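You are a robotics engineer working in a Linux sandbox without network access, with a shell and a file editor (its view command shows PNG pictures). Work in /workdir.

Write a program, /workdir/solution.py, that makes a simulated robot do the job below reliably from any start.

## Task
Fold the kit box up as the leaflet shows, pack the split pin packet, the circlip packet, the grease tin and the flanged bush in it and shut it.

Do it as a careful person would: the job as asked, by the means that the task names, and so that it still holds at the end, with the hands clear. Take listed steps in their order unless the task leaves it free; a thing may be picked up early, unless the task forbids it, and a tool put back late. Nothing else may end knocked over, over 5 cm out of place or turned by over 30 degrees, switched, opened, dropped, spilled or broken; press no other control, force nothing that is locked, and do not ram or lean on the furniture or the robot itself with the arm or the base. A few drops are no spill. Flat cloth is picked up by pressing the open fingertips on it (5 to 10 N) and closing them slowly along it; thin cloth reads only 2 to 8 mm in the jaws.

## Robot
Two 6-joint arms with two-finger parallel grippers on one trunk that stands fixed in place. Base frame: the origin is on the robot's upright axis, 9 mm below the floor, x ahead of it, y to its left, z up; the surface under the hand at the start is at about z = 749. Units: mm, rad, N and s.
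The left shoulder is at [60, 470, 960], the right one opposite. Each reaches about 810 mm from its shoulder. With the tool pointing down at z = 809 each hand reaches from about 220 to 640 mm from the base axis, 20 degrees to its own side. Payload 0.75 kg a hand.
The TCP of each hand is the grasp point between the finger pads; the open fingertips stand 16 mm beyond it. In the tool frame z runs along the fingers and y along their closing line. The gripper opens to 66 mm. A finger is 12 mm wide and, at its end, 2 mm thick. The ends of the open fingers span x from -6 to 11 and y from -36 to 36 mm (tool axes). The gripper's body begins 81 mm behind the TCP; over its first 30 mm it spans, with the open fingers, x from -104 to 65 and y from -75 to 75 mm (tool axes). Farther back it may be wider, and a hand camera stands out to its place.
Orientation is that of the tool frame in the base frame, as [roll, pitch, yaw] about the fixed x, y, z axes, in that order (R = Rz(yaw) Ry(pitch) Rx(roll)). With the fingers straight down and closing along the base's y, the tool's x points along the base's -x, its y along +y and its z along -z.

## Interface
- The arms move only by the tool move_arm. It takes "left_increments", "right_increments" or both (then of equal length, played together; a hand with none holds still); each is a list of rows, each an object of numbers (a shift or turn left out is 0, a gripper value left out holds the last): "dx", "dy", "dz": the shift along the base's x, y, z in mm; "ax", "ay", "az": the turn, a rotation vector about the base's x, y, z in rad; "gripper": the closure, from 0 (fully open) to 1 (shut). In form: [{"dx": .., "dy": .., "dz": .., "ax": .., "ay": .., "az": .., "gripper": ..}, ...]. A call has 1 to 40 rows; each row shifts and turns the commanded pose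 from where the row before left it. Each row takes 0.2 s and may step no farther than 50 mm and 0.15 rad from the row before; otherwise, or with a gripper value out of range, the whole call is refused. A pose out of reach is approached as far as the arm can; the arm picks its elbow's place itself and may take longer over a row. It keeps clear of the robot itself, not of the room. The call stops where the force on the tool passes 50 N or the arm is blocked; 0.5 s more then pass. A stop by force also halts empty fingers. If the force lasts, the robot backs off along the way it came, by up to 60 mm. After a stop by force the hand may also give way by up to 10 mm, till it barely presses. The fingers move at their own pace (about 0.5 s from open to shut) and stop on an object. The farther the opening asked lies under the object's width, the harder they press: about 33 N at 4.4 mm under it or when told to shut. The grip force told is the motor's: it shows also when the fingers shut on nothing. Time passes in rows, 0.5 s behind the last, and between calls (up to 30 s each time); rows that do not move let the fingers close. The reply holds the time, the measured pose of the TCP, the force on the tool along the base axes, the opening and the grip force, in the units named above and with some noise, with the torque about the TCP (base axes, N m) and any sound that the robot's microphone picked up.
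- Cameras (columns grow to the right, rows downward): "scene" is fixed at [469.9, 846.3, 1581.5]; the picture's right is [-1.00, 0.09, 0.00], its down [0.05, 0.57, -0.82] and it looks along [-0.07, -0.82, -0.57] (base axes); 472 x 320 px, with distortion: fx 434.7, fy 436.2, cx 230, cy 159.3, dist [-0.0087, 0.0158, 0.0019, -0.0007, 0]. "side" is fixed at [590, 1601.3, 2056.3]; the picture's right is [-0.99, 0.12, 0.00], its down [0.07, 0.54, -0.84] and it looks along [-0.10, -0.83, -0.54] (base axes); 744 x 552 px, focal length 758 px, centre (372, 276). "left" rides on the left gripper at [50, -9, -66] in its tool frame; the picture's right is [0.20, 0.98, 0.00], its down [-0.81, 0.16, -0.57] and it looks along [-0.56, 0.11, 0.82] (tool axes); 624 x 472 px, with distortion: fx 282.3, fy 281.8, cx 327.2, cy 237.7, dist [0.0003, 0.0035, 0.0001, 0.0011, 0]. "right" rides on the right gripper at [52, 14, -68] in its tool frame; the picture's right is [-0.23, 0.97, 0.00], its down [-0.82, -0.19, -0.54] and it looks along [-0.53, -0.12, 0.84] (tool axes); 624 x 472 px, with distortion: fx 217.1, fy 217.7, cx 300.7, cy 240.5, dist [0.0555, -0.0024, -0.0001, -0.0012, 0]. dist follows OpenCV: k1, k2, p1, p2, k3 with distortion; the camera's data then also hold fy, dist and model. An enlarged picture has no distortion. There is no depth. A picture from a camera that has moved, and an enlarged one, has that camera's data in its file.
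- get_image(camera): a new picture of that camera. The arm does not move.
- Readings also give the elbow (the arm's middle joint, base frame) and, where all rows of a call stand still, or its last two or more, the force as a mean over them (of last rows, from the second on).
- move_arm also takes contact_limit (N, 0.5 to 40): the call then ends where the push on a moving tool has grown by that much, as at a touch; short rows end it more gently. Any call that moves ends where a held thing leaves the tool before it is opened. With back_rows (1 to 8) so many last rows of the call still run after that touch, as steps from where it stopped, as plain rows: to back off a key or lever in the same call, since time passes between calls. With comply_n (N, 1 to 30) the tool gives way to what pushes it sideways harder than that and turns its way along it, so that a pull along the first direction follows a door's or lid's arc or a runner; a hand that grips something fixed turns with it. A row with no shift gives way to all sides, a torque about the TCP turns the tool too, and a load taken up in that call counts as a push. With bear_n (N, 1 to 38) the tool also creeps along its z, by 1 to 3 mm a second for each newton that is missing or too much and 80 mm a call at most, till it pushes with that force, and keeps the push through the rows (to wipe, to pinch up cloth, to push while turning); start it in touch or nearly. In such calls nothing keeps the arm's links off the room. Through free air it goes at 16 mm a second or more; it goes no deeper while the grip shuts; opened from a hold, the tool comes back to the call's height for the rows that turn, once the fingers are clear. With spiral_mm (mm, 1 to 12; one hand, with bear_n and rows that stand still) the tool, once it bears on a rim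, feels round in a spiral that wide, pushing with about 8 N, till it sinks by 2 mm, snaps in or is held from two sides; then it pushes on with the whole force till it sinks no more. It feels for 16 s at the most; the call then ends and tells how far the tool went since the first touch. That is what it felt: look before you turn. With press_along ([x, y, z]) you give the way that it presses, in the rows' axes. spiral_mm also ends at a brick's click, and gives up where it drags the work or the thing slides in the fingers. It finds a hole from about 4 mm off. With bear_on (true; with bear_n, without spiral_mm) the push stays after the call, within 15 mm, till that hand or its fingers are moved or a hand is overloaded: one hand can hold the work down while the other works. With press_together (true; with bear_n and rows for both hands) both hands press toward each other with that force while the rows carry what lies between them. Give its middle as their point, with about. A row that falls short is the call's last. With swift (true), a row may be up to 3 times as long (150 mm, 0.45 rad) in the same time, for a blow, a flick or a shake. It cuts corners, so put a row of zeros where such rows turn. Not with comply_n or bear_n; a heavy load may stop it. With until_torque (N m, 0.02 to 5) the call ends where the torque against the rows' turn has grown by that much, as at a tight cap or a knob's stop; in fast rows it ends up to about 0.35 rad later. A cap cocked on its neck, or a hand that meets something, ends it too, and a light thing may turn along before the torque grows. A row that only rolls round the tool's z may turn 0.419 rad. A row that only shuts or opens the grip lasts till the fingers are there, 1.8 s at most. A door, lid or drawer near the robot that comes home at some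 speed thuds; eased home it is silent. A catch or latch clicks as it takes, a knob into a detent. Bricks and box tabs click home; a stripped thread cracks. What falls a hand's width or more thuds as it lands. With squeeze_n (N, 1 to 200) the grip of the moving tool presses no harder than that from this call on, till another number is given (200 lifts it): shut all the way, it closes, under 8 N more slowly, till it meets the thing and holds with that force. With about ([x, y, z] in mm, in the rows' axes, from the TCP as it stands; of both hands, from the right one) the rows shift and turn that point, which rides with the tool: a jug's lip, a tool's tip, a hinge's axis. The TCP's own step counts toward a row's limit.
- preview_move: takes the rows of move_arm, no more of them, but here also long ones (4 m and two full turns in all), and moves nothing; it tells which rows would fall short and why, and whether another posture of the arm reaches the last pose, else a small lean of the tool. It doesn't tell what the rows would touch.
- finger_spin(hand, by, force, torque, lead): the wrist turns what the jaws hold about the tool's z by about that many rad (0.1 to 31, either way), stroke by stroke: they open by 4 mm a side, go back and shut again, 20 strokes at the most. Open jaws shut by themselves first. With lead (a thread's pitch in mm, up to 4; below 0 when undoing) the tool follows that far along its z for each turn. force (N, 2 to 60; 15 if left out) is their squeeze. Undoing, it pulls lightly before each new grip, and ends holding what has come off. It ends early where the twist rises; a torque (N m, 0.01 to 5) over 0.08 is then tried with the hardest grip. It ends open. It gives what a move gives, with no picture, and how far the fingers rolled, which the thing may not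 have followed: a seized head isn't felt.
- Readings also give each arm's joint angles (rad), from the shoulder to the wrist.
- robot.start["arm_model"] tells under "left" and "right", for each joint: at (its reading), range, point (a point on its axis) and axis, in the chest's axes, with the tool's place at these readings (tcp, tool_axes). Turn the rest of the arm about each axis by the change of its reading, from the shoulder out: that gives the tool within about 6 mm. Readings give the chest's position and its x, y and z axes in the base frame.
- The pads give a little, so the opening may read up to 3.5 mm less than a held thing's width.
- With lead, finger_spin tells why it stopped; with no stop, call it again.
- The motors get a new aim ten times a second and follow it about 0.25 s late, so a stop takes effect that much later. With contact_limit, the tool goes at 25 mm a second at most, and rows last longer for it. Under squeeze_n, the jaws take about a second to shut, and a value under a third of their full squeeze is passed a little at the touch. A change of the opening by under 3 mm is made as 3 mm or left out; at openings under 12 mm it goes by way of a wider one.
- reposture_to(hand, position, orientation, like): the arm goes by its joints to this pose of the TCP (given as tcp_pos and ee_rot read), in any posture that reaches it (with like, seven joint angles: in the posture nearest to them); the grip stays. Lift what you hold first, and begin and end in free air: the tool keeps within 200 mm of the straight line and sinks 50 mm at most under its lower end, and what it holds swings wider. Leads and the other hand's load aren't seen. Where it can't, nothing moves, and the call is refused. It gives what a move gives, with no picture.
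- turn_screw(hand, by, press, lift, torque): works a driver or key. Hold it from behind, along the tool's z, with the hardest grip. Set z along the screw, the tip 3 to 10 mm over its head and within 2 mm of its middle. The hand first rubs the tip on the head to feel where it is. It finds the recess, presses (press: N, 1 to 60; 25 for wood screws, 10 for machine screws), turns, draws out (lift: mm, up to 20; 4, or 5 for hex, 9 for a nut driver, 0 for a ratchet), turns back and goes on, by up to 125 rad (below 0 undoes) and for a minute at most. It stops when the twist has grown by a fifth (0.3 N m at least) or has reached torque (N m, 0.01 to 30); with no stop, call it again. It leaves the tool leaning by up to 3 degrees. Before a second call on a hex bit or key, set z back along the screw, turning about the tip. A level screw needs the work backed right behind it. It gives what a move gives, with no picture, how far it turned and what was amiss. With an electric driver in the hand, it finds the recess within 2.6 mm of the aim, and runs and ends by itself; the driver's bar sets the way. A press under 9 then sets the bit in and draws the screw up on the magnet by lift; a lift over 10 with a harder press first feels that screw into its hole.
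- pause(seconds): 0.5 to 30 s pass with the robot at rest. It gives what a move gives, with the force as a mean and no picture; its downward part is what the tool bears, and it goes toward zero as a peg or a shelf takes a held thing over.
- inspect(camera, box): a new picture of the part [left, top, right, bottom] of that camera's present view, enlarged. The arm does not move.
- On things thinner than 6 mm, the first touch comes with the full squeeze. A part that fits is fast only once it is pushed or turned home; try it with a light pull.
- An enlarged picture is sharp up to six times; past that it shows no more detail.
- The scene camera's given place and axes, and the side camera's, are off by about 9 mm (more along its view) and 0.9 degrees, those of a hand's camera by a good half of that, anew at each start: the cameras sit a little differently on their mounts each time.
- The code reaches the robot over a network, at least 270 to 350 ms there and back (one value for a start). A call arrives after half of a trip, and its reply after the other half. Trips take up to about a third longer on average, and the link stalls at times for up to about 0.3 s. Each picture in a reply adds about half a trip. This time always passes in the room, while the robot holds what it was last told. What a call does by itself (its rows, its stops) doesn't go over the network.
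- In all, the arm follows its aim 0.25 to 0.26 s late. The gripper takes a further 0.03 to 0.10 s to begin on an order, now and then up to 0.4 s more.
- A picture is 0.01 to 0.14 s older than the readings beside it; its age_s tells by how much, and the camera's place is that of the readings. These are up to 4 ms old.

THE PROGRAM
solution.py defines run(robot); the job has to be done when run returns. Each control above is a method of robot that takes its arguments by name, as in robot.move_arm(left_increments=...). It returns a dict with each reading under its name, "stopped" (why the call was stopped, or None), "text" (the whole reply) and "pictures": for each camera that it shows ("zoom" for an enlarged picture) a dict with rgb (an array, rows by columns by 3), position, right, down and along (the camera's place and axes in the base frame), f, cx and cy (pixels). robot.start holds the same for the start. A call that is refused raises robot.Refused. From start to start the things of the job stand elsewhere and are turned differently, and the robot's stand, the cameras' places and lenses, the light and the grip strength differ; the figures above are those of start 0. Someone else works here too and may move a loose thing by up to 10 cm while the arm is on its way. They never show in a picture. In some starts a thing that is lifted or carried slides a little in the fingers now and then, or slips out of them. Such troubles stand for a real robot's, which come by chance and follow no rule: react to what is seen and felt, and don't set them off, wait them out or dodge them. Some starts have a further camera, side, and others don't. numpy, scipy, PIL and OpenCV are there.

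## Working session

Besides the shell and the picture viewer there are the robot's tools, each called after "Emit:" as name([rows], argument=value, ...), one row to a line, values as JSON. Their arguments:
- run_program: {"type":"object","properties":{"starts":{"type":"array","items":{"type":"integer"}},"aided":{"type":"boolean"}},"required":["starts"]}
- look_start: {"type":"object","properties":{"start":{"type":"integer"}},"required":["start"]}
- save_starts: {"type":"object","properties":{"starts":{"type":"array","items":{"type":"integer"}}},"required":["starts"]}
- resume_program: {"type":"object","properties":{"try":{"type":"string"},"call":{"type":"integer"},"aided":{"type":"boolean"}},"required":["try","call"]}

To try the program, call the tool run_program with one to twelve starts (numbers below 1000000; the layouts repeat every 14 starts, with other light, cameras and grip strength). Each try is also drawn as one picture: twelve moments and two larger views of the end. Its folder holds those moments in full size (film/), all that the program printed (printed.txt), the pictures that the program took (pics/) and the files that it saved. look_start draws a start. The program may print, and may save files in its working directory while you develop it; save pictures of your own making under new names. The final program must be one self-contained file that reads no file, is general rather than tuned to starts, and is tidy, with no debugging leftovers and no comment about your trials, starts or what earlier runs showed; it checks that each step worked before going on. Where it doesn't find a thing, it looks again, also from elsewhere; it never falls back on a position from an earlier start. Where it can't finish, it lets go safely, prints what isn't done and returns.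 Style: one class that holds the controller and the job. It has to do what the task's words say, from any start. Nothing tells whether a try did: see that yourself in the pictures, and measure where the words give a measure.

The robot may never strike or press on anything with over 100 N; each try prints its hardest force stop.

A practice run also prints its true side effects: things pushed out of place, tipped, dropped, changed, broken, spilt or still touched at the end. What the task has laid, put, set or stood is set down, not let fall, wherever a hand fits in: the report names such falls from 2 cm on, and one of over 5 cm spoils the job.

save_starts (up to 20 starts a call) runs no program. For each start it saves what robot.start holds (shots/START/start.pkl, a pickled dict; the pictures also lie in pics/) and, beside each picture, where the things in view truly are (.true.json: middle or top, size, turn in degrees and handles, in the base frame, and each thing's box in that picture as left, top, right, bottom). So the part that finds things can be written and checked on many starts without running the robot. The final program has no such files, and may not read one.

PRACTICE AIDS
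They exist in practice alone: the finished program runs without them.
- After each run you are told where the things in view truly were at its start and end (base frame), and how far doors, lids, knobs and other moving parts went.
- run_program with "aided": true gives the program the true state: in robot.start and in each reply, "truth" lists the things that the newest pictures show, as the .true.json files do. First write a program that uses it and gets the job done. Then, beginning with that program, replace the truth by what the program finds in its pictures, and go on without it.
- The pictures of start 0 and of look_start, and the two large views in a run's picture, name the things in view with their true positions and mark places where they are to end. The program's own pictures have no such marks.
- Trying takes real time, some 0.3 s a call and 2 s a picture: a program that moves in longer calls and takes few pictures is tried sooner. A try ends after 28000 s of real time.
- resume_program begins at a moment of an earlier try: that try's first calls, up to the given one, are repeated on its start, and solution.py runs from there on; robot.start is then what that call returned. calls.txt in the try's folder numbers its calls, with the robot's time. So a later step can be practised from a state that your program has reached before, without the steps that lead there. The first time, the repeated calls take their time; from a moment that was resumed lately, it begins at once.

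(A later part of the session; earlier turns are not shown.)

```bash
cd /workdir; sed -n 1,420p dev/job.py
```

```text
from see import *

RIGHT, LEFT = 'right', 'left'
FRONT = ('front', 'top', 'inner')
NOTHING = np.zeros((0, 3))
HOOK = 44
LOCKED = {'front': 90, 'top': 86, 'inner': 94, ('side', 1): 89, ('side', -1): 89, ('front ear', 1): 90, ('front ear', -1): 90}
PINCHED = {'front': 90, 'top': 68, 'inner': 111, ('front ear', 1): 90, ('front ear', -1): 90}
SLOTS = (0, 32), (0, -23), (-54, 5), (54, 5)


def ray(angle):
    return np.array([np.cos(rad(angle)), 0, np.sin(rad(angle))])


def held(point, lean=0, flip=1, slant=0):
    """Fingertips at a point, closing along x, leaning toward x and slanting toward y (degrees)."""
    return pose(ry(rad(lean)) @ rx(rad(-slant)) @ np.c_[flip * EY, flip * EX, -EZ], point)


def raised(tip, height):
    return pose(place=(0, 0, height)) @ tip


def backed(tip, way):
    return tip @ pose(place=(0, 0, -way))


def ranked(*choices):
    """All combinations of the choices, each a dict of value and cost, the cheapest first."""
    return sorted(((sum(c[v] for c, v in zip(choices, values)), values) for values in itertools.product(*choices)),
                  key=lambda entry: entry[0])


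def costs(values, rate=0, best=0):
    return {value: rate * abs(value - best) if rate else 0 for value in values}


FLIPS = costs((1, -1))


class Job(See):
    things = np.zeros((0, 3))
    spare, attempt, squared = 18, 0, ()

    def crease(self, name, along=0, fold=None):
        """A frame on a crease: x runs out over the flat panel, z stands on its parent's inner face."""
        parent, point, axis, _ = PANELS[name]
        out = np.cross(EZ, axis)
        return (self.box @ self.frames({**self.fold, **(fold or {})})[parent]
                @ pose(np.c_[out, -axis, EZ], np.r_[point, CARD / 2] + along * np.abs(axis)))

    def pointing(self, hand, place, lean, swivel, roll):
        """The tool's axes when it leans toward its own shoulder, or `swivel` degrees off that way."""
        bearing = np.arctan2(*(self.shoulder[hand] - place)[1::-1]) + rad(swivel)
        return rz(bearing) @ ry(rad(lean)) @ rz(rad(roll - swivel)) @ rx(np.pi)

    # ------------------------------------------------------------------ room

    def arm_cloud(self, hand, q=None, width=None):
        _, points, tool = self.chain(hand, (self.goal[hand] if q is None else q) + self.zero[hand])
        finger = FINGER + (self.width[hand] if width is None else width) / 2 * EY
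        return np.concatenate([put(tool, np.r_[SHELL, finger, finger * [1, -1, 1]]),
                               *(spot + BALL for spot in np.linspace(points[2], points[3], 8))])

    def card_cloud(self, without=(), fold=None):
        frames = self.frames({**self.fold, **(fold or {})})
        cloud = np.concatenate([
            put(frames[name], lattice([*zip(np.min(panel[3], 0), np.max(panel[3], 0)), (1.5, 1.5)], 12))
            for name, panel in PANELS.items() if name not in without])
        return put(self.box, cloud[cloud[:, 2] > 9])

    def room(self, hand, q, width, rigid, card):
        """What an arm's posture has to spare, in about mm, and what limits it."""
        rooms = dict(limits=60 * min(*(q - LOW), *(HIGH - q)) - 2, wrist=60 * (q[4] - .15))
        if min(rooms.values()) > -1:
            _, points, tool = self.chain(hand, q + self.zero[hand])
            finger = FINGER + width / 2 * EY
            shell = put(tool, np.concatenate([SHELL, finger, finger * [1, -1, 1]]))
            height = shell[:, 2] - self.box[2, 3]
            rooms.update(platform=np.maximum(shell[:, 0] - 185, shell[:, 2] - 845).min(),
                         bench=min(2 * (height[:len(SHELL)].min() - 3), 10 * (height.min() + 4)))
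        rooms = {name: min(value, 4 * value) for name, value in rooms.items()}
        for name, cloud, margin in (('thing', rigid, 8), ('card', card, -3)):
            if len(cloud) and min(rooms.values()) > -4:
                way = unit(points[3] - points[2])
                along = np.clip((cloud - points[2]) @ way, 0, FOREARM)
                gap = norm(cloud - points[2] - along[:, None] * way, axis=1).min() - 34
                local = (cloud - tool[:3, 3]) @ tool[:3, :3]
                local = local[(np.abs(local - (-19, 0, -105)) < (115, 105, 150)).all(1)]
                if len(local):
                    outside = np.maximum(BLOCKS[:, None, :, 0] - local, local - BLOCKS[:, None, :, 1])
                    local[:, 1] = np.abs(local[:, 1]) - width / 2
                    gap = min(gap, (norm(np.maximum(outside, 0), axis=2) + np.minimum(outside.max(2), 0)).min(),
                              (local @ FINGER_FACES[:, :3].T + FINGER_FACES[:, 3]).max(1).min())
                rooms[name] = gap - margin
        return min((value, name) for name, value in rooms.items())

    def mind_platform(self, folds):
        """The card's points on its way through these folds, which must stay clear of the robot's platform."""
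        sweep = np.concatenate([self.card_cloud(fold=fold) for fold in folds])
        gap = sweep[:, 0].min() - PLATFORM[:, 0].max() + 6
        if gap < -4:
            raise RuntimeError('the card would meet the platform')
        self.spare = min(self.spare, gap)
        return sweep

    def check_grip(self, hand, low, high):
        if not self.dry and not low < self.now[hand + '_gripper_width'] < high:
            raise RuntimeError(f'the {hand} hand has no hold')

    def postures(self, hand, tips, q=None):
        for tip in tips:
            q = self.joints_for(hand, tip, q)
            yield q

    def choose(self, hand, path, options, width=OPEN, rigid=None, card=(), need=-4):
        """The option whose path has the most room for its cost; `rigid` may hold a cloud for each of its poses."""
        rigid = self.arm_cloud(OTHER[hand]) if rigid is None else rigid
        clouds = [np.r_[self.things, cloud] for cloud in (rigid if isinstance(rigid, list) else [rigid])]
        if self.attempt:
            extras = np.random.default_rng(self.attempt).uniform(0, 2, len(options))
            options = sorted(((cost + extra, option) for (cost, option), extra in zip(options, extras)), key=lambda entry: entry[0])
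        best, found = -np.inf, None
        why = {}  # dev
        for cost, option in options:
            least = (18, '')
            if least[0] - cost <= best:
                break
            for q, cloud in zip(self.postures(hand, path(*option)), itertools.cycle(clouds)):
                least = min(least, self.room(hand, q, width, cloud, card))
                if least[0] <= max(best + cost, need):
                    why[least[1]] = why.get(least[1], 0) + 1  # dev
                    break
            else:
                best, found, tightest = least[0] - cost, option, least
        if found is None:
            self.note(why)
            raise RuntimeError(f'the {hand} hand has no room')
        self.note('choose', hand[0], found, tightest[1], round(tightest[0]))
        self.spare = min(self.spare, tightest[0])
        return found

    def reach(self, hand, tip, width, height=40):
        """Goes up, across and down to a fingertip pose, clear of everything."""
        rigid, card = np.r_[self.things, self.arm_cloud(OTHER[hand])], self.card_cloud()
        here, last = self.wanted(hand), self.joints_for(hand, tip, None)
        best, tips, rigid = -np.inf, None, np.r_[rigid, card]
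        for cost, (level, detour) in ranked(costs((70, 100, 140, 190, 250), .017), costs((0, .5, 1), 4)):
            if 12 - cost <= best:
                break
            level += self.box[2, 3]
            up, over = raised(here, max(level - here[2, 3], 0)), raised(tip, max(level - tip[2, 3], height))
            a, b = self.joints_for(hand, up, self.goal[hand]), self.joints_for(hand, over, last)
            shares = np.linspace(0, 1, 13)[:, None]
            across = a + shares * (b - a) + 4 * detour * shares * (1 - shares) * (self.rest[hand] - (a + b) / 2)
            least = min(12, *(self.room(hand, q, OPEN, rigid, ())[0] for q in across))
            if least > -5 and least - cost > best:
                best, tips = least - cost, [up] + [self.tip_at(hand, q) for q in across[1:]]
        if tips is None:
            raise RuntimeError(f'the {hand} hand has no free way')
        self.move(hand, *tips, speed=170, push=(0, 0, 0), width=(self.width[hand], width))
        self.move(hand, tip, speed=70)
        self.settle(hand)

    def away(self, hand):
        self.reach(hand, self.tip_at(hand, self.rest[hand]), self.width[hand], 0)

    def lift(self, hand, height=60):
        self.move(hand, raised(self.wanted(hand), 4), speed=20, push=(0, 0, 0), free=False)
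        self.move(hand, raised(self.wanted(hand), height))

    def swept(self, hand, tips, width):
        return np.concatenate([self.arm_cloud(hand, q, width) for q in self.postures(hand, tips)])

    def stand(self, hand, spots, width, rigid=None, card=None):
        """Where the fingertips can stand on the flat card; open, they stand level."""
        def path(spot, lean, swivel, roll):
            place = put(self.box, (*spot, CARD))
            axes = self.pointing(hand, place, lean, swivel, roll + swivel)
            tip = pose(axes, place + (5 * abs(axes[2, 0]) + 2 * abs(axes[2, 1])) * EZ)
            return [tip, raised(tip, 35), raised(tip, 70)]
        options = ranked(spots, costs((0, 15, 25, 35, 45, 55), .1), costs(range(-90, 91, 30), .02),
                         costs((0, 180) if width else (-135, -90, -45, 0, 45, 90, 135), .01))
        return path(*self.choose(hand, path, options, width, rigid, self.card_cloud() if card is None else card))[0]

    def press(self, hand, tip, width, force=14):
        self.reach(hand, raised(tip, 6), width)
        self.move(hand, tip, speed=15, push=(0, 0, -force))
        self.ease(hand)

    def ease(self, hand, most=33):
        if not self.dry and self.now[hand + '_force'][2] > most + 2:
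            self.move(hand, push=self.push[hand] * most / self.now[hand + '_force'][2])

    def shift(self, target):
        spots = {(x, y): norm((x, y - 40)) / 20 for x in (-40, 0, 40) for y in (0, 40, 95, 150)}
        tip = self.stand(RIGHT, spots, OPEN)
        end = target @ inv(self.box) @ tip
        self.press(RIGHT, tip, OPEN)
        way = unit(end[:3, 3] - tip[:3, 3])
        self.move(RIGHT, push=4 * way - 14 * EZ)
        self.move(RIGHT, end, speed=30)
        self.tell('dragged', RIGHT)
        self.move(RIGHT, pose(place=(self.tip(RIGHT) - end)[:3, 3] * [1, 1, 0]) @ end, speed=30, push=-14 * EZ)
        self.lift(RIGHT)
        self.look(place=target)

    # ------------------------------------------------------------------ flat panels

    def span(self, name, foot, lean, width, flip, along, slant):
        """One fingertip stands on a panel's parent; the other lies farther out, raised by the lean."""
        low = CARD / 2 + 5 * abs(np.sin(rad(slant))) * np.cos(rad(lean)) + 2 * np.sin(rad(max(lean, 0)))
        return self.crease(name, along) @ held(np.array([foot, 0, low]) + width / 2 * ray(lean), -lean, flip, slant)

    def catch(self, name, length, foot, way):
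        """Stands astride a flat panel and takes its edge off the bench; the inner finger has to bear on the card."""
        leans = ((-2.3, -1.7, -1.1), (-3, -2.2, -1.4), (-1.6, -1.2, -.8))[self.attempt % 3]
        downs = [self.span(name, foot, lean, length - foot, *way) for lean in leans]
        self.squeeze = 200
        self.reach(RIGHT, raised(downs[0], 5), OPEN)
        for down in downs:
            if self.pressing(RIGHT):
                self.move(RIGHT, raised(down, 6), speed=20, push=(0, 0, 0), free=False)
                self.move(RIGHT, width=OPEN, free=False)
            self.move(RIGHT, down, speed=10, push=-12 * EZ)
            self.tell('down', RIGHT)
            self.move(RIGHT, width=length - foot - 2)
            self.move(RIGHT, push=-24 * EZ)
            self.tell('caught', RIGHT)
            if self.dry or self.now['right_grasp_force'] > 1.5:
                break
        self.ease(RIGHT, 30)
        push, self.squeeze = 1.08 * self.push[RIGHT] - 4 * self.crease(name)[:3, 0], (11, 16, 14)[self.attempt % 3]
        self.move(RIGHT, self.span(name, foot, 2, length - foot, *way), speed=4, push=push, width=length)
        self.tell('raised', RIGHT)
        return push

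    def prise(self, name, length, alongs, top=36):
        """Raises a flat panel by its edge: one finger stands on its parent, the other draws the edge in."""
        foot = length - 58

        def path(*way):
            return [self.span(name, foot, lean, 58 + foot * lean / 90, *way) for lean in np.linspace(0, top, 6)]
        way = self.choose(RIGHT, path, ranked(FLIPS, alongs, costs(range(-20, 21, 10), .2)), card=self.card_cloud([name]))
        tips, push, raised_by = path(*way), self.catch(name, length, foot, way), 0
        for self.squeeze, part in ((self.squeeze, tips[1:3]), (8, tips[3:])):
            self.move(RIGHT, *part, speed=20, push=push, width=length)
            self.tell('prised', RIGHT)
            raised_by += 11.5 * (self.dry or self.now['right_grasp_force'] > 2.5)
        back = [self.span(name, foot, lean, OPEN - 2, *way) for lean in (*np.linspace(top, 20, 4), 0)]
        self.move(RIGHT, push=-8 * EZ)
        self.move(RIGHT, tips[-1], back[0], speed=7, width=(length - foot / 2, OPEN), push=-3 * EZ)
        self.move(RIGHT, *back[1:-1], speed=30)
        self.move(RIGHT, raised(back[-2], 8), speed=20, push=(0, 0, 0))
        self.move(RIGHT, raised(back[-1], 50))
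        self.look({name: raised_by})

    def bend(self, name, length, final, alongs, then=()):
        """Takes a half raised panel by its faces and turns it about its crease."""
        angle = self.fold[name]
        depth = min(17, length * np.sin(rad(angle)) - 3)

        def closing(now, flip, along, slant, lean):
            skew = rad(90 - now - lean)
            width = depth * np.tan(skew) + CARD / np.cos(skew)
            point = length * ray(now) - depth * ray(90 - lean) - (width / 2 - 1) * ray(-lean)
            return self.crease(name, along) @ held(point, lean, flip, slant), width

        def turning(fold, flip, along, slant):
            return self.crease(name, along, fold) @ held((length - depth) * ray(fold[name]), 90 - fold[name], flip, slant)

        def path(*way):
            folds = [{name: now} for now in np.linspace(90 - way[3], final, 7)] + list(then)
            return [closing(angle, *way)[0]] + [turning(fold, *way[:3]) for fold in folds]
        way = self.choose(RIGHT, path, ranked(FLIPS, alongs, costs(range(-30, 31, 10), .2), costs((10, 5, 0), .2, 10)), 20,
                          card=self.card_cloud([key for key, panel in PANELS.items() if name in (key, panel[0])]))
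        tips, widths = zip(*[closing(now, *way) for now in np.linspace(angle, 90 - way[3], 6)])
        self.squeeze = 30
        self.reach(RIGHT, tips[0], min(widths[0] + 20, OPEN))
        self.move(RIGHT, width=0, free=False)
        self.move(RIGHT, *tips[:2], speed=8, free=False)
        self.move(RIGHT, *tips[2:], speed=15, free=False)
        self.tell('pinched', RIGHT)
        self.check_grip(RIGHT, .9, 9)
        self.move(RIGHT, *path(*way)[2:8], speed=20, free=False)
        self.tell('bent', RIGHT)
        return way[:3], length - depth

    def let_back(self, name, way, radius):
        flip, along, slant = way
        tips = [self.crease(name, along) @ held(radius * ray(now), 90 - now, flip, slant) for now in np.linspace(132, 78, 5)]
        self.wait(4)
        self.move(RIGHT, *tips, speed=25, free=False)
        self.move(RIGHT, width=30, free=False)
        self.move(RIGHT, backed(self.wanted(RIGHT), 45))
        self.look({name: 78})

    def overfold(self, name, alongs, foot, stages, seconds):
        """One finger stands on a panel's parent, the other bends the panel so far that it will spring back to square."""
        widths = [width for _, width in stages]

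        def path(*way):
            return [self.span(name, foot, *stage, *way) for stage in stages]
        tips = path(*self.choose(RIGHT, path, ranked(FLIPS, alongs, costs(range(-20, 21, 10), .2)), 20, card=self.card_cloud([name])))
        self.squeeze = 200
        self.press(RIGHT, tips[0], OPEN, 16)
        self.tell('stood', RIGHT)
        self.move(RIGHT, *tips, speed=10, width=widths)
        self.wait(seconds)
        self.tell('flat', RIGHT)
        self.move(RIGHT, *tips[::-1], speed=20, width=widths[::-1], push=-8 * EZ)
        self.lift(RIGHT, 70)

    def fold_side(self, name):
        """Stands a side up; its ears give way outward meanwhile."""
        alongs = costs((-45, -20, 0, 20, 45), .05)
        self.mind_platform([{name: 25}, {name: 138}])
        self.clear(LEFT)
        if self.fold[name] < 15:
            self.prise(name, 49.2, alongs)
        if 15 <= self.fold[name] < 67:
            self.let_back(name, *self.bend(name, 49.2, 138, alongs))
        if self.fold[name] >= 67:
            self.overfold(name, alongs, -40, ((16, OPEN), (29, 55), (35, 43), (36, 32), (35, 24), (26, 21)), 4)
            self.squared = {*self.squared, name}
            self.look({name: 88, ('front ear', name[1]): -15, ('back ear', name[1]): -15})

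    # ------------------------------------------------------------------ one hand holds, one pushes

    def pressing(self, hand):
        return self.push[hand][2] < -5

    def clear(self, hand):
        if self.pressing(hand):
            self.lift(hand)
        if np.abs(self.goal[hand] - self.rest[hand]).max() > .05:
            self.away(hand)

    def pair(self, hand, path, options, width, rigid, card, partner):
        """A way for one hand, and what `partner` chooses for the other beside it."""
        spare, plans = self.spare, []
        while len(plans) < 6 and all(plan[0] < 8 for plan in plans):
            self.spare, way = 18, None
            try:
                way = self.choose(hand, path, options, width, rigid, card)
                other = partner([self.arm_cloud(hand, q, width) for q in self.postures(hand, path(*way))])
                plans.append((self.spare, way, other))
            except RuntimeError:
                plans += [(-np.inf, None, None)] * (2 if way else 6)
            options = [option for option in options if option[1] != way]
        least, way, other = max(plans, key=lambda plan: plan[0])
        self.spare = min(spare, least)
        if way is None:
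            raise RuntimeError('the hands have no room')
        return way, other

    def team_up(self, hand, path, options, width, spots, moving, folds, stance=0, later=NOTHING):
        """Chooses a way for one hand, and sets the other on the card where it is out of that way."""
        holder, card = OTHER[hand], self.card_cloud(moving)
        sweep = self.mind_platform(folds)
        if self.pressing(holder) and self.room(holder, self.goal[holder], stance, (), sweep)[0] > 0:
            with contextlib.suppress(RuntimeError):
                return self.choose(hand, path, options, width, None, card, 5)
        way, stand = self.pair(hand, path, options, width, later, card,
                               lambda clouds: self.stand(holder, spots, stance, np.concatenate(clouds), sweep))
        self.clear(hand)
        if self.pressing(holder):
            self.lift(holder)
        self.press(holder, stand, stance, 25 if stance else 14)
        return way

    def fold_ear(self, name):
        side, start = ('side', name[1]), max(self.fold[name], self.fold[name] / 3)
        folds = [{name: angle, side: np.interp(angle, (0, 90), (min(self.fold[side] + 6, 88), 87))}
                 for angle in np.linspace(start, 138, 9)]

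        def path(flip, radius, slant):
            tips = [self.crease(name, 4 * name[1], fold) @ pose(ry(-rad(fold[name]))) for fold in folds]
            up = np.sign(tips[0][2, 1])
            grip = pose(rz(up * rad(slant)) @ np.c_[flip * up * EX, flip * EZ, -up * EY], radius * EX)
            tips = [tip @ grip for tip in tips]
            return [raised(tips[0], 50)] + tips + [raised(tips[5], 50)]
        corner = self.crease(name)[:3, 3]
        spots = {(x, y): max(0, 220 - norm(put(self.box, (x, y, 0)) - corner)) / 40
                 for x in (-80, -40, 0, 40, 80) for y in (-160, -100, -40, 30)}
        options = ranked(FLIPS, costs((40, 32), .3, 40), costs((0, 10, 20, 30), .12))
        tips = path(*self.team_up(RIGHT, path, options, 20, spots, [name, side], folds[::2]))[1:-1]
        self.squeeze = 30
        self.reach(RIGHT, tips[0], 40 - min(start, 0))
        self.move(RIGHT, width=0, free=False)
        self.check_grip(RIGHT, .9, 9)
        self.move(RIGHT, *tips[1:], speed=35, free=False)
        self.tell('ear', RIGHT)
        self.wait(4)
        self.move(RIGHT, *tips[-2:4:-1], speed=35, free=False)
        self.move(RIGHT, width=30, free=False)
        self.move(RIGHT, raised(self.wanted(RIGHT), 50))
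        self.look({name: 80})

    def follow(self, tip):
        """Takes the box to have slid back or forth as far as the right hand stands off this pose."""
        self.box = self.box @ pose(place=EY * (self.box[:3, 1] @ (self.tip(RIGHT) - tip)[:3, 3]))

    def start_front(self):
        """Creases the front wall's top first: the right hand prises the edge up, the left sweeps it over."""
        points = 49.2 * EX + [(95, 0, 50), (59, 0, 9), (40, 0, 7), (31, 0, 20), (22, 0, 33), 41 * ray(64), 42 * ray(74)]

        def sweep(along, lean, slant, twist):
            return [self.crease('front', along) @ pose(rz(rad(twist)), point) @ held(-15 * ray(-lean), lean, 1, slant) for point in points]

        def hold(*way):
            return [self.span('top', -6, lean, width, *way) for lean, width in ((0, 60), (10, 59.4), (19, 58.8), (21, OPEN), (36, OPEN))]

        def partner(clouds):
            options = ranked(costs((-85, -60), .05, -85), costs((30, 40, 45, 50, 55), .2, 40), costs(range(-40, 21, 10), .1),
                             costs(range(-45, 16, 15), .1))
            return self.choose(LEFT, sweep, options, 30, [np.concatenate(clouds[::2]), *[np.r_[clouds[2], clouds[4]]] * 2, *clouds[4:] * 4], card)
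        card = self.card_cloud(FRONT)
        self.mind_platform([{'top': 25, 'inner': 10}])
```

```bash
cd /workdir; sed -n 420,850p dev/job.py
```

```text
        self.mind_platform([{'top': 25, 'inner': 10}])
        options = ranked(FLIPS, costs((0, 25), .08, 25), costs(range(-10, 21, 10), .15))
        right, left = self.pair(RIGHT, hold, options, OPEN, NOTHING, card, partner)
        self.clear(RIGHT)
        if self.pressing(LEFT):
            self.lift(LEFT)
        self.reach(LEFT, sweep(*left)[0], 30, 0)
        if self.fold['top'] > 15:
            self.press(RIGHT, hold(*right)[4], OPEN, 16)
            self.move(LEFT, sweep(*left)[1], speed=40, free=False)
        else:
            push, self.squeeze = self.catch('top', 54.1, -6, right), 11
            self.move(RIGHT, *hold(*right)[1:3], speed=20, push=push, width=54)
            self.tell('prised', RIGHT)
            if not self.dry and self.now['right_grasp_force'] < 2.5 and self.fold['top'] + self.fold['inner'] < 10:
                raise RuntimeError('the edge did not come up')
            self.follow(hold(*right)[2])
            self.move(LEFT, *sweep(*left)[1:3], speed=40, free=False)
            self.tell('under', LEFT, RIGHT)
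            self.move(RIGHT, push=push / 2)
            self.move(RIGHT, *hold(*right)[2:4], speed=7, width=(57, OPEN), push=push / 2 * EZ)
            self.move(RIGHT, hold(*right)[4], speed=30)
        self.move(RIGHT, push=-19 * EZ - self.box[:3, 1])
        self.ease(RIGHT, 28)
        self.tell('leaned', LEFT, RIGHT)
        self.follow(hold(*right)[4])
        tips = sweep(*left)
        self.move(LEFT, tips[2], speed=40, free=False)
        self.move(LEFT, *tips[3:], speed=20, push=[6 * self.crease('front')[:3, :3] @ ray(a) for a in (105, 120, 132, 142)])
        self.tell('top', LEFT, RIGHT)
        self.move(LEFT, *tips[-2:2:-1], raised(tips[1], 12), tips[0], speed=40, push=(0, 0, 0), free=False)
        self.move(RIGHT, push=-3 * EZ)
        self.move(RIGHT, hold(*right)[3], speed=30)
        self.lift(RIGHT)
        self.look({'top': 33, 'inner': 2})

    def push_front(self):
        """The left hand's lower fingertip raises the front wall against the sides and bears on it; the right hand holds the floor."""
        front, top, inner = (self.fold[name] for name in FRONT)
        first, last, forces = ((6, 20, 5), (74, 20, 5), (0, 2, 4, 4, 4, 4)) if front < 20 else ((6, 2, 0), (88, 6, 1), (0, 1, 1, 2, 2, 3))
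        stages = np.array([(front, top, inner), *np.linspace(np.add(first, (front, top, inner)), np.add(last, (0, top, inner)), 5),
                           (86, 80, inner + 5)])
        stages[:, 1] = np.minimum(stages[:, 1], np.maximum(167 - inner - stages[:, 0], top))
        points = [49.2 * ray(a) + 7 * ray(b) + (14 if inner < 40 else 3) * ray(c) - 2 * ray(c + 90) for a, b, c in stages.cumsum(1)]
        points.insert(0, points[0] + (36 * ray(14) if front < 20 else max(38 * ray(front + top + inner)[0] + 14, 20) * EX))

        def path(along, first, more, slant, twist):
            leans = np.interp([point[0] for point in points], (-25, 70), (first + more, first))
            tips = [self.crease('front', along) @ pose(rz(rad(twist)), point) @ held(-OPEN / 2 * ray(-lean), lean, 1, slant)
                    for point, lean in zip(points, leans)]
            return [raised(tips[0], 50), *tips]
        options = ranked(costs((-85, -60), .1, -85), costs(range(30, 56, 5), .2, 40), costs((0, 10, 20), .1),
                         costs(range(-30, 21, 10), .1), costs((0, -15, -30), .1))
        options = [option for option in options if sum(option[1][1:3]) <= 60 and sum(option[1][3:]) >= -45]
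        spots = {(x, y): abs(x + 20) / 40 + y / 5 for x in (-50, -20, 20, 50) for y in (10, 25, 40)}
        hook = self.hooking(self.swept(LEFT, path(-85, 45, 10, -10, -30)[-1:], OPEN))
        folds = [dict(zip(FRONT, stage)) for stage in stages[::2]]
        tips = path(*self.team_up(LEFT, path, options, OPEN, spots, FRONT, folds, OPEN, [NOTHING] * len(points) + [self.swept(RIGHT, hook[:6:2], HOOK)]))[1:]
        self.reach(LEFT, tips[0], OPEN)
        self.move(RIGHT, push=self.push[RIGHT] * EZ - 2.5 * self.box[:3, 1])
        pushes = [force * self.crease('front')[:3, :3] @ ray(angle + 135) for force, angle in zip(forces, stages[:, 0])]
        self.move(LEFT, *tips[1:4], speed=25, push=pushes[:3])
        self.tell('front', LEFT, RIGHT)
        self.move(LEFT, *tips[4:], speed=30, push=pushes[3:] + [2 * self.box[:3, 1] - 6 * EZ])
        self.tell('front', LEFT, RIGHT)
        self.move(LEFT, pose(place=-self.box[:3, 1]) @ self.tip(LEFT), speed=10, push=self.box[:3, 1] - 9 * EZ)
        self.tell('front', LEFT, RIGHT)
        if not 42 < (self.tip(LEFT) - self.box)[2, 3] - OPEN / 2 * abs(self.tip(LEFT)[2, 1]) < 72:
            raise RuntimeError('the finger is not on the front wall')
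        self.lift(RIGHT)
        self.look({'front': 89, 'top': (stages[-1, 1] + top + 25) / 2, 'inner': inner + 3})
        self.tell('front', LEFT)
        if self.fold['front'] < 68:
            raise RuntimeError('the front wall is not up')

    def lean_on(self, spots, overhang, skew, rigid=None, least=40):
        """The pose in which the back of the left hand's shut fingers lies on a wall's top edge."""
        def path(spot, lean, swivel, roll):
            place = put(self.box, spot)
            axes = self.pointing(LEFT, place, lean, swivel, roll + swivel)
            ahead = unit(axes[:, 2] * [1, 1, 0])
            tip = pose(axes, place + overhang * ahead + (2 - overhang * np.tan(rad(67.4 - lean))) * EZ)
            return [tip, raised(tip, 40)]
        options = []
        for cost, option in ranked(spots, costs(range(least, 66, 5), .2, 43), costs(range(-60, 61, 10), .05), costs((90, -90))):
            inward = -np.sign(option[0][0]) * EX if abs(option[0][0]) > 95 else EY
            square = unit(path(*option)[0][:2, 2]) @ (self.box[:3, :3] @ inward)[:2]
            if square > np.cos(rad(skew)):
                options.append((cost + 5 * (1 - square), option))
        return path(*self.choose(LEFT, path, sorted(options), 0, rigid))[0]

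    def hooking(self, rigid=None):
        """The right hand's way over the front wall: the inner finger rolls it over, the outer one keeps it upright."""
        stages = ((-26, 82, 8, 56), (-36, 65, 8, 56), (-39, 49, 8, 56), (-41, 45, 6, 40), (-36, 28, -4, 38), (-33, 9.5, -11, 36),
                  (-5, 13, -11, 0), (-7, 12, -1, 0), (-10, 7.5, -11, 0), (-9, 15, 5, 0))

        def path(flip, along, slant, twist):
            return [self.crease('front', along) @ pose(rz(rad(twist))) @ held((x, 0, z) + width / 2 * ray(-lean), lean, flip, slant)
                    for x, z, lean, width in stages]
        options = ranked(FLIPS, costs((40, 55, 70), .1, 55), costs((-10, 0, 10, 20), .2), costs((0, 8, -8), .4))
        options = [option for option in options if option[1][1] + option[1][2] <= 80]
        return path(*self.choose(RIGHT, path, options, HOOK, rigid))

    def hook(self, tips):
        """The right hand rolls the inner wall down; where the ears are in its way, the left lets the front wall back."""
        self.squeeze = 200
        self.reach(RIGHT, self.box @ tips[0], 56, 20)
        for _ in range(4):
            self.move(RIGHT, *self.box @ tips[1:3], speed=20, push=np.outer((4, 6), -EZ))
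            self.tell('hook', RIGHT, LEFT)
            if (self.tip(RIGHT) - self.wanted(RIGHT))[2, 3] < 5:
                break
            self.move(RIGHT, self.box @ tips[0], speed=30, push=(0, 0, 0), free=False)
            self.move(LEFT, pose(place=2 * EZ - 5 * self.box[:3, 1]) @ self.wanted(LEFT), speed=10)
            self.tell('eased', LEFT)
        for force in (2, 4, 6):
            self.move(RIGHT, self.wanted(RIGHT), self.box @ tips[3], speed=10, push=force * self.box[:3, 1] - 8 * EZ, width=(self.width[RIGHT], 40))
            self.tell('hook', RIGHT)
            self.look({'front': 89, 'top': 82, 'inner': 20, ('front ear', 1): 90, ('front ear', -1): 90})
            if (tips[3] - inv(self.box) @ self.tip(RIGHT))[1, 3] < 8:
                break
        else:
            raise RuntimeError('the front wall does not come upright')
        self.move(RIGHT, self.wanted(RIGHT), *self.box @ tips[4:6], speed=15, push=np.outer((8, 8, 3), -EZ) + self.box[:3, 1], width=(40, 36, 36))
        self.tell('hook', RIGHT)
        self.move(LEFT, raised(self.tip(LEFT), 8), speed=8, push=(0, 0, 0), free=False)
        self.move(LEFT, backed(raised(self.wanted(LEFT), 10), 50))

    def pinch(self, tips, anew):
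        """Shuts the right hand on the doubled wall; tabs that stick on the floor are eased by a low grip and a lift."""
        shut, upright, low, high = self.box @ tips
        self.squeeze = 200
        for count in range(7):
            if count or anew:
                self.move(RIGHT, low, speed=20, push=-2 * EZ, width=self.now['right_gripper_width'] + 7)
                self.tell('low', RIGHT)
                self.move(RIGHT, width=0)
                self.tell('low', RIGHT)
                self.move(RIGHT, high, speed=12, push=(0, 0, 0), free=False)
                self.tell('high', RIGHT)
            else:
                self.move(RIGHT, shut, speed=20, width=0, push=-EZ)
                self.tell('hook', RIGHT)
            self.move(RIGHT, upright, speed=20, push=-EZ)
            self.tell('hook', RIGHT)
            if self.dry or self.now['right_gripper_width'] < 10:
                break
        self.check_grip(RIGHT, 7, 18)
        across = tips[1]
        twist = pose(place=across[:3, 3]) @ pose(rz(-np.arctan(across[0, 1] / across[1, 1]))) @ pose(place=-across[:3, 3])
        self.look(PINCHED, self.box @ twist)

    def press_ridge(self, planned):
        """The left hand presses the pinched wall's tabs home; for want of room the right draws the box back first."""
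        for share in (.5, 1, None):
            try:
                tip = self.lean_on({(x, -63.5, 54): abs(x + 55) / 10 for x in (-70, -55)}, 15, 50)
                break
            except RuntimeError:
                if share is None:
                    raise
                target = blend(self.box, planned, share)
                self.move(RIGHT, target @ inv(self.box) @ self.wanted(RIGHT), speed=30)
                self.look(PINCHED, target)
        self.squeeze = 6
        self.move(RIGHT)
        self.press(LEFT, tip, 0, 12)
        for force in (20, 26, 32):
            self.tell('ridge', LEFT, RIGHT)
            if not self.clicked:
                self.move(RIGHT, push=(14 - force) * EZ)
                self.move(LEFT, tip, push=-force * EZ)
        self.move(RIGHT, width=14, push=(0, 0, 0), free=False)
        self.move(LEFT, push=-22 * EZ)
        self.tell('ridge', LEFT, RIGHT)

    def fold_front(self):
        planned, standing, self.clicked = self.box, self.fold['front'] > 80, self.dry
        if not standing:
            self.push_front()
        tips = inv(self.box) @ self.hooking()
        if standing:
            self.reach(RIGHT, self.box @ tips[5], 36)
        else:
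            self.hook(tips)
        self.lock(tips[6:], planned, standing)

    def lock(self, tips, planned, anew):
        for count in range(3):
            self.pinch(tips, anew or count)
            self.press_ridge(planned)
            if self.clicked:
                break
            self.lift(LEFT)
        else:
            raise RuntimeError('the tabs did not click')
        self.move(RIGHT, width=30, free=False)
        self.move(RIGHT, backed(self.wanted(RIGHT), 60))
        self.lift(LEFT)
        self.look(LOCKED)
        self.check_lock()

    def check_lock(self):
        if self.clicked and self.fold['front'] > 78:
            self.fold.update(LOCKED)
            self.fast = {*self.fast, *LOCKED}

    def carry(self, target):
        """Slides the box to a new place by one of its walls."""
        def path(name, along, flip, slant):
            angle = self.fold[name]
            grip = inv(self.box) @ self.crease(name, along) @ held(28 * ray(angle) - 3.5 * (name == 'front') * EX, 90 - angle, flip, slant)
            tips = [blend(self.box, target, share) @ grip for share in np.linspace(0, 1, 5)]
            return [raised(tips[0], 50), *tips, raised(tips[-1], 50)]
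        walls = {name: 0 for name in (('side', 1), ('side', -1), 'front') if self.fold[name] > 60} or {('wing', 1): 0}
        options = ranked(walls, costs((0, 30) if ('wing', 1) in walls else (-40, 0, 40), .02), FLIPS, costs(range(-30, 31, 15), .1))
        tips = path(*self.choose(RIGHT, path, options, 30, card=self.card_cloud([*walls, *FRONT, ('front ear', 1), ('front ear', -1)])))
        self.squeeze = 20
        self.reach(RIGHT, tips[1], 36)
        self.move(RIGHT, width=0, free=False)
        self.check_grip(RIGHT, .9, 16)
        self.move(RIGHT, *tips[2:-1], speed=50, free=False)
        self.tell('carried', RIGHT)
        self.move(RIGHT, width=36, free=False)
        self.move(RIGHT, tips[-1])
        self.look(place=target)

    def hold_wall(self):
        if not self.pressing(LEFT):
            self.clear(RIGHT)
            self.press(LEFT, self.lean_on({(-100, y, 50.7): abs(y - 20) / 8 for y in (-20, 0, 20)}, 27, 68), 0, 18)

    def fold_wing(self, name):
        alongs = costs((0, 14, 28), .1, 14)
        self.mind_platform([{name: 25}])
        self.clear(LEFT)
        if self.fold[name] < 17:
            self.prise(name, 40.8, alongs)
        if 17 <= self.fold[name] < 65:
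            self.let_back(name, *self.bend(name, 40.8, 138, alongs))
        if self.fold[name] >= 65:
            self.overfold(name, alongs, -46, ((20, OPEN), (29, 54), (33, 41), (32, 31), (22, 23), (5, 20)), .5)
            self.look({name: 99})

    def raise_back(self):
        alongs = costs((-50, -25, 0, 25, 50), .03)
        self.hold_wall()
        if self.fold['flap'] < 17:
            self.prise('flap', 40.1, alongs)
        if self.fold['flap'] < 17:
            return
        stages = ((0, 0, 60), (12, 8, 48), (30, 12, 44), (50, 12, 42), (68, 12, 42), (85, 14, 42))
        (flip, along, slant), radius = self.bend('flap', 40.1, 98, alongs, [dict(zip(('back', 'lid', 'flap'), stage)) for stage in stages])
        tips = [self.crease('flap', along, {'back': back, 'lid': lid}) @ held(radius * ray(flap) + 3 * EX, 90 - flap, flip, slant)
                for back, lid, flap in stages]
        pulls = [force * self.crease('back')[:3, :3] @ ray(stage[0] + 30) for force, stage in zip((3, 4, 3, 1, 0, 0), stages)]
        for tip, pull in zip(tips, pulls):
            self.move(RIGHT, tip, speed=45, push=pull, free=False)
            self.snap('b', at=(0, 120, 60), r=200)
            self.tell('back', RIGHT)
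        self.wait(3)
        self.move(RIGHT, *tips[-2:2:-1], speed=50, free=False)
        self.move(RIGHT, width=30, free=False)
        self.move(RIGHT, backed(self.wanted(RIGHT), 45))
        self.lift(LEFT)
        self.fast = {*self.fast, ('wing', 1), ('wing', -1)}
        self.look({'back': 38, 'lid': 6, 'flap': 45})

    def lower_lid(self):
        """The right hand brings the lid forward by its top, or from its hinge up if it is creased already."""
        start = np.array([self.fold['back'], self.fold['lid']])
        creased = start[1] > 28
        stages = [*np.linspace(start, (90, 54), 5), (89, 54)] if creased else [*np.linspace(start, (82, 18), 5), (89, 27), (89, 40), (89, 54)]
        sweep = [self.card_cloud(fold={'back': back, 'lid': lid}) for back, lid in stages]
        sweep = [cloud[cloud[:, 2] > self.box[2, 3] + 75] for cloud in sweep]

        def by_top(along, rake, lean, roll):
            tips, hinge = [], self.crease('back', along)
            for back, total in np.cumsum(stages, 1):
                tilt, normal = np.interp(total, (45, 100), (rake, 0)), ray(total - 90)
                point = 133.5 * ray(total) + 15 * ray(-tilt) - 25 * ray(90 - tilt)
                point += max(1.5 + 5 * normal[0] - point @ normal, 0) * normal
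                tips.append(pose(turn(rad(tilt) * hinge[:3, 1]) @ self.pointing(RIGHT, hinge[:3, 3], lean, 0, roll),
                                 put(hinge, 49.2 * ray(back) + point)))
            return [pose(place=25 * hinge[:3, 0]) @ tips[0], *tips]

        def by_wall(lean, swivel, roll):
            hinge = self.crease('back', 70)
            axes = self.pointing(RIGHT, hinge[:3, 3], lean, swivel, roll + swivel)
            tips = [pose(axes, put(hinge, 49.2 * ray(back) + radius * ray(total) + 4 * ray(total - 90)))
                    for (back, total), radius in zip(np.cumsum(stages, 1), [20] * 5 + [100])]
            return [pose(place=25 * hinge[:3, 0]) @ tips[0], *tips]
        guide = self.lean_on({(x, -63, 53): abs(x + 55) / 10 for x in (-65, -55)}, 10, 35, [np.concatenate(sweep[-4:]), NOTHING], 50)
        rigid = self.swept(LEFT, [guide], 0)
        if creased:
            options = ranked(costs((30, 40, 50), .1), costs(range(0, 121, 15)), costs(range(-180, 180, 45), .01))
            tips = by_wall(*self.choose(RIGHT, by_wall, options, 0, [np.r_[rigid, cloud] for cloud in (sweep[0], *sweep[:-1], NOTHING)]))
        else:
            options = ranked(costs((60, 75), .1, 75), costs((30, 20), .4, 30), costs((0, 10, 20), .2, 10), costs(range(-135, 136, 45), .01))
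            tips = by_top(*self.choose(RIGHT, by_top, options, 0, rigid))
        self.reach(RIGHT, tips[0], 0)
        self.press(LEFT, guide, 0, 20 if creased else 14)
        self.move(RIGHT, *tips[1:], speed=40, push=np.outer([3] * 5 + [1] if creased else 1, -self.box[:3, 1]))
        self.tell('lid', RIGHT, LEFT)
        self.move(LEFT, push=(0, 0, 0), free=False)
        self.move(LEFT, raised(self.wanted(LEFT), 10), backed(raised(self.wanted(LEFT), 10), 60), speed=40)
        self.look({'back': 89, 'lid': min(stages[-1][1], 51), 'flap': self.fold['flap'], ('back ear', 1): 90, ('back ear', -1): 90})
        if self.fold['back'] + self.fold['lid'] < 118:
            raise RuntimeError('the lid did not come along')

    def back_up(self, along):
        """Stands the right hand's fingers on the bench, close behind the back wall."""
        def path(flip):
            tip = self.crease('back', along) @ pose(rz(np.pi / 2), (9.5, 0, -1)) @ held((0, 0, 0), 0, flip, -8)
            return [tip, raised(tip, 6), pose(place=16 * self.box[:3, 1] + 6 * EZ) @ tip]
        tips = path(*self.choose(RIGHT, path, ranked(FLIPS)))
        self.reach(RIGHT, tips[2], OPEN)
        self.move(RIGHT, tips[1], speed=20, free=False)
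        self.move(RIGHT, tips[0], speed=15, push=-20 * EZ)
        self.tell('stop', RIGHT, LEFT)
        self.follow(tips[0])
        return tips[2]

    def tuck(self, most=102):
        """The left hand straddles the lid's front crease: one finger bends the flap in, the other bears the lid down."""
        lid, flap = self.fold['back'] + self.fold['lid'] - 90, self.fold['flap']
        stages = (lid, flap - 25, 22), (max(lid + 2, 53), flap + 10, 22), (59, 80, 16), (63, 94, 7), (68, most, 3), (78, most - 2, 2)

        def widths(lean):
            return [min(24 * np.sin(rad(max(flap, 80))) / np.cos(rad(lid - lean)) + slack, 50) for lid, flap, slack in stages]

        def path(along, lean, slant):
            points = [49.2 * EZ + 133.5 * ray(90 + lid) + 22 * ray(90 + lid + flap) for lid, flap, _ in stages]
            return [self.crease('back', along) @ held(point + width / 2 * ray(lean) + 5 * abs(np.sin(rad(slant))) * ray(90 + lean), -lean, -1, slant)
                    for point, width in zip(points, widths(lean))]

        def go(stage, inward, down):
            self.move(LEFT, self.wanted(LEFT), path(*way)[stage], speed=20, width=(self.width[LEFT], widths(way[1])[stage]),
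                      push=inward * self.box[:3, 1] - down * EZ)
            self.tell('tuck', LEFT)
            return (self.tip(LEFT) - self.wanted(LEFT))[2, 3]
        way = self.choose(LEFT, path, ranked(costs((-60, -40), .05), costs(range(30, 56, 5), .2, 35), costs(range(-30, 31, 10), .15)), 40)
        self.squeeze = 200
        self.reach(LEFT, path(*way)[0], widths(way[1])[0], 15)
        go(1, 0, 1.5)
        self.move(RIGHT, pose(place=15 * self.box[:3, 1] + 25 * EZ) @ self.wanted(RIGHT), speed=30, push=(0, 0, 0), free=False)
        behind = self.back_up(way[0])
        for stage, inward, down in ((2, 3, 3), (3, 7, 3.5), (4, 8, 4)):
            go(stage, inward, down)
        for _ in range(4):
            if go(5, 6, 4) < 7:
                break
            go(4, 8, 4)
            self.box = self.box @ pose(place=1.5 * EY)
            go(4, 8, 4)
        else:
            raise RuntimeError('the flap does not go in')
        self.move(LEFT, pose(place=-2 * self.box[:3, 1]) @ self.wanted(LEFT), speed=10, push=-3 * EZ)
        self.tell('eased', LEFT)
        self.move(RIGHT, behind, speed=20, push=(0, 0, 0), free=False)
        self.tell('left', LEFT)
        self.fold.update(back=88, lid=79, flap=95)

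    def press_lid(self):
        """The right hand takes the lid over from the left and presses it level."""
        def path(spot, lean, roll):
            places = [put(self.box, (spot, -35, z)) for z in (85, 75, 53.5)]
            return [pose(self.pointing(RIGHT, place, lean, 0, roll), place) for place in places]
        options = ranked(costs((40, 70), .03), costs((0, 10, 20, 30), .2), costs(range(-135, 136, 45), .01))
        tips = path(*self.choose(RIGHT, path, options, 0))
        self.reach(RIGHT, tips[0], 0)
        self.move(RIGHT, tips[1], speed=15, push=-2 * EZ)
        self.tell('over', RIGHT, LEFT)
        if self.push[LEFT].any():
            self.move(LEFT, raised(self.wanted(LEFT), 3), speed=10, width=self.width[LEFT] + 10, push=(0, 0, 0), free=False)
            self.move(LEFT, backed(self.wanted(LEFT), 70), speed=40)
        self.tell('gone', RIGHT)
        self.move(RIGHT, tips[2], speed=20, push=-3 * EZ)
        self.tell('shut', RIGHT)
        self.move(RIGHT, push=-np.clip(3 + 2 * (self.tip(RIGHT) - tips[2])[2, 3], 3, 12) * EZ)
        self.wait(8)
        self.tell('shut', RIGHT)
        self.lift(RIGHT, 120)
        self.fold.update(back=89, lid=91, flap=86)

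    def shut(self):
        self.clear(LEFT)
        if self.fold['back'] + self.fold['lid'] < 163:
            self.lower_lid()
            self.tuck()
        self.press_lid()
        if not self.dry:
            self.review()

    # ------------------------------------------------------------------ where the box is to lie

    def rehearse(self, action, box):
        """The least room that the hands would have in an action with the box at this place."""
        double = copy.copy(self)
        double.dry, double.spare, double.box, double.fold = True, 18, box, dict(self.fold)
        double.goal, double.width = {hand: self.rest[hand] for hand in HANDS}, dict(self.width)
        double.push = dict.fromkeys(HANDS, np.zeros(3))
        try:
            action(double)
        except RuntimeError:
            return -np.inf
        return double.spare

    def margins(self, boxes, points):
        """For points of the box at several places: their distances from all that bounds the work."""
        spots = np.einsum('nij,kj->nki', boxes[:, :3, :3], points) + boxes[:, None, :3, 3]
        margins = {hand: -norm((spots - self.shoulder[hand])[..., :2], axis=2) for hand in HANDS}
        for name, frame, half in (('tray', self.tray, TRAY[:2] + 4), ('leaflet', self.leaflet @ pose(place=150 * EY), (210, 150))):
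            outside = np.abs(put(inv(frame), spots)[..., :2]) - half
            margins[name] = norm(np.maximum(outside, 0), axis=2) + np.minimum(outside.max(2), 0)
        return dict(margins, platform=spots[..., 0], edge=put(inv(self.edge), spots)[..., 1])

    def shortfall(self, boxes, wishes):
        return norm([np.zeros(len(boxes))] + [np.maximum(limit - self.margins(boxes, np.array([(x, y, 0)]))[kind][:, 0], 0)
                                              for kind, x, y, limit in wishes], axis=0)

    def crowding(self, boxes, gap):
        frames = self.frames(self.fold)
        points = np.concatenate([put(frames[name], np.linspace((*a, 0), (*b, 0), int(norm(np.subtract(a, b)) / 23) + 1, False))
                                 for name, (*_, ring) in PANELS.items() for a, b in zip(ring, ring[1:] + ring[:1])])
        margins = self.margins(boxes, points)
        worst = np.max([(gap - margins['tray']) * (points[:, 2] < 22), gap - margins['leaflet'], -40 - margins['edge'],
                        (170 - margins['platform']) * (points[:, 2] > 15)], axis=(0, 2))
        return np.maximum(worst, 0)

    def best_place(self, steps):
```

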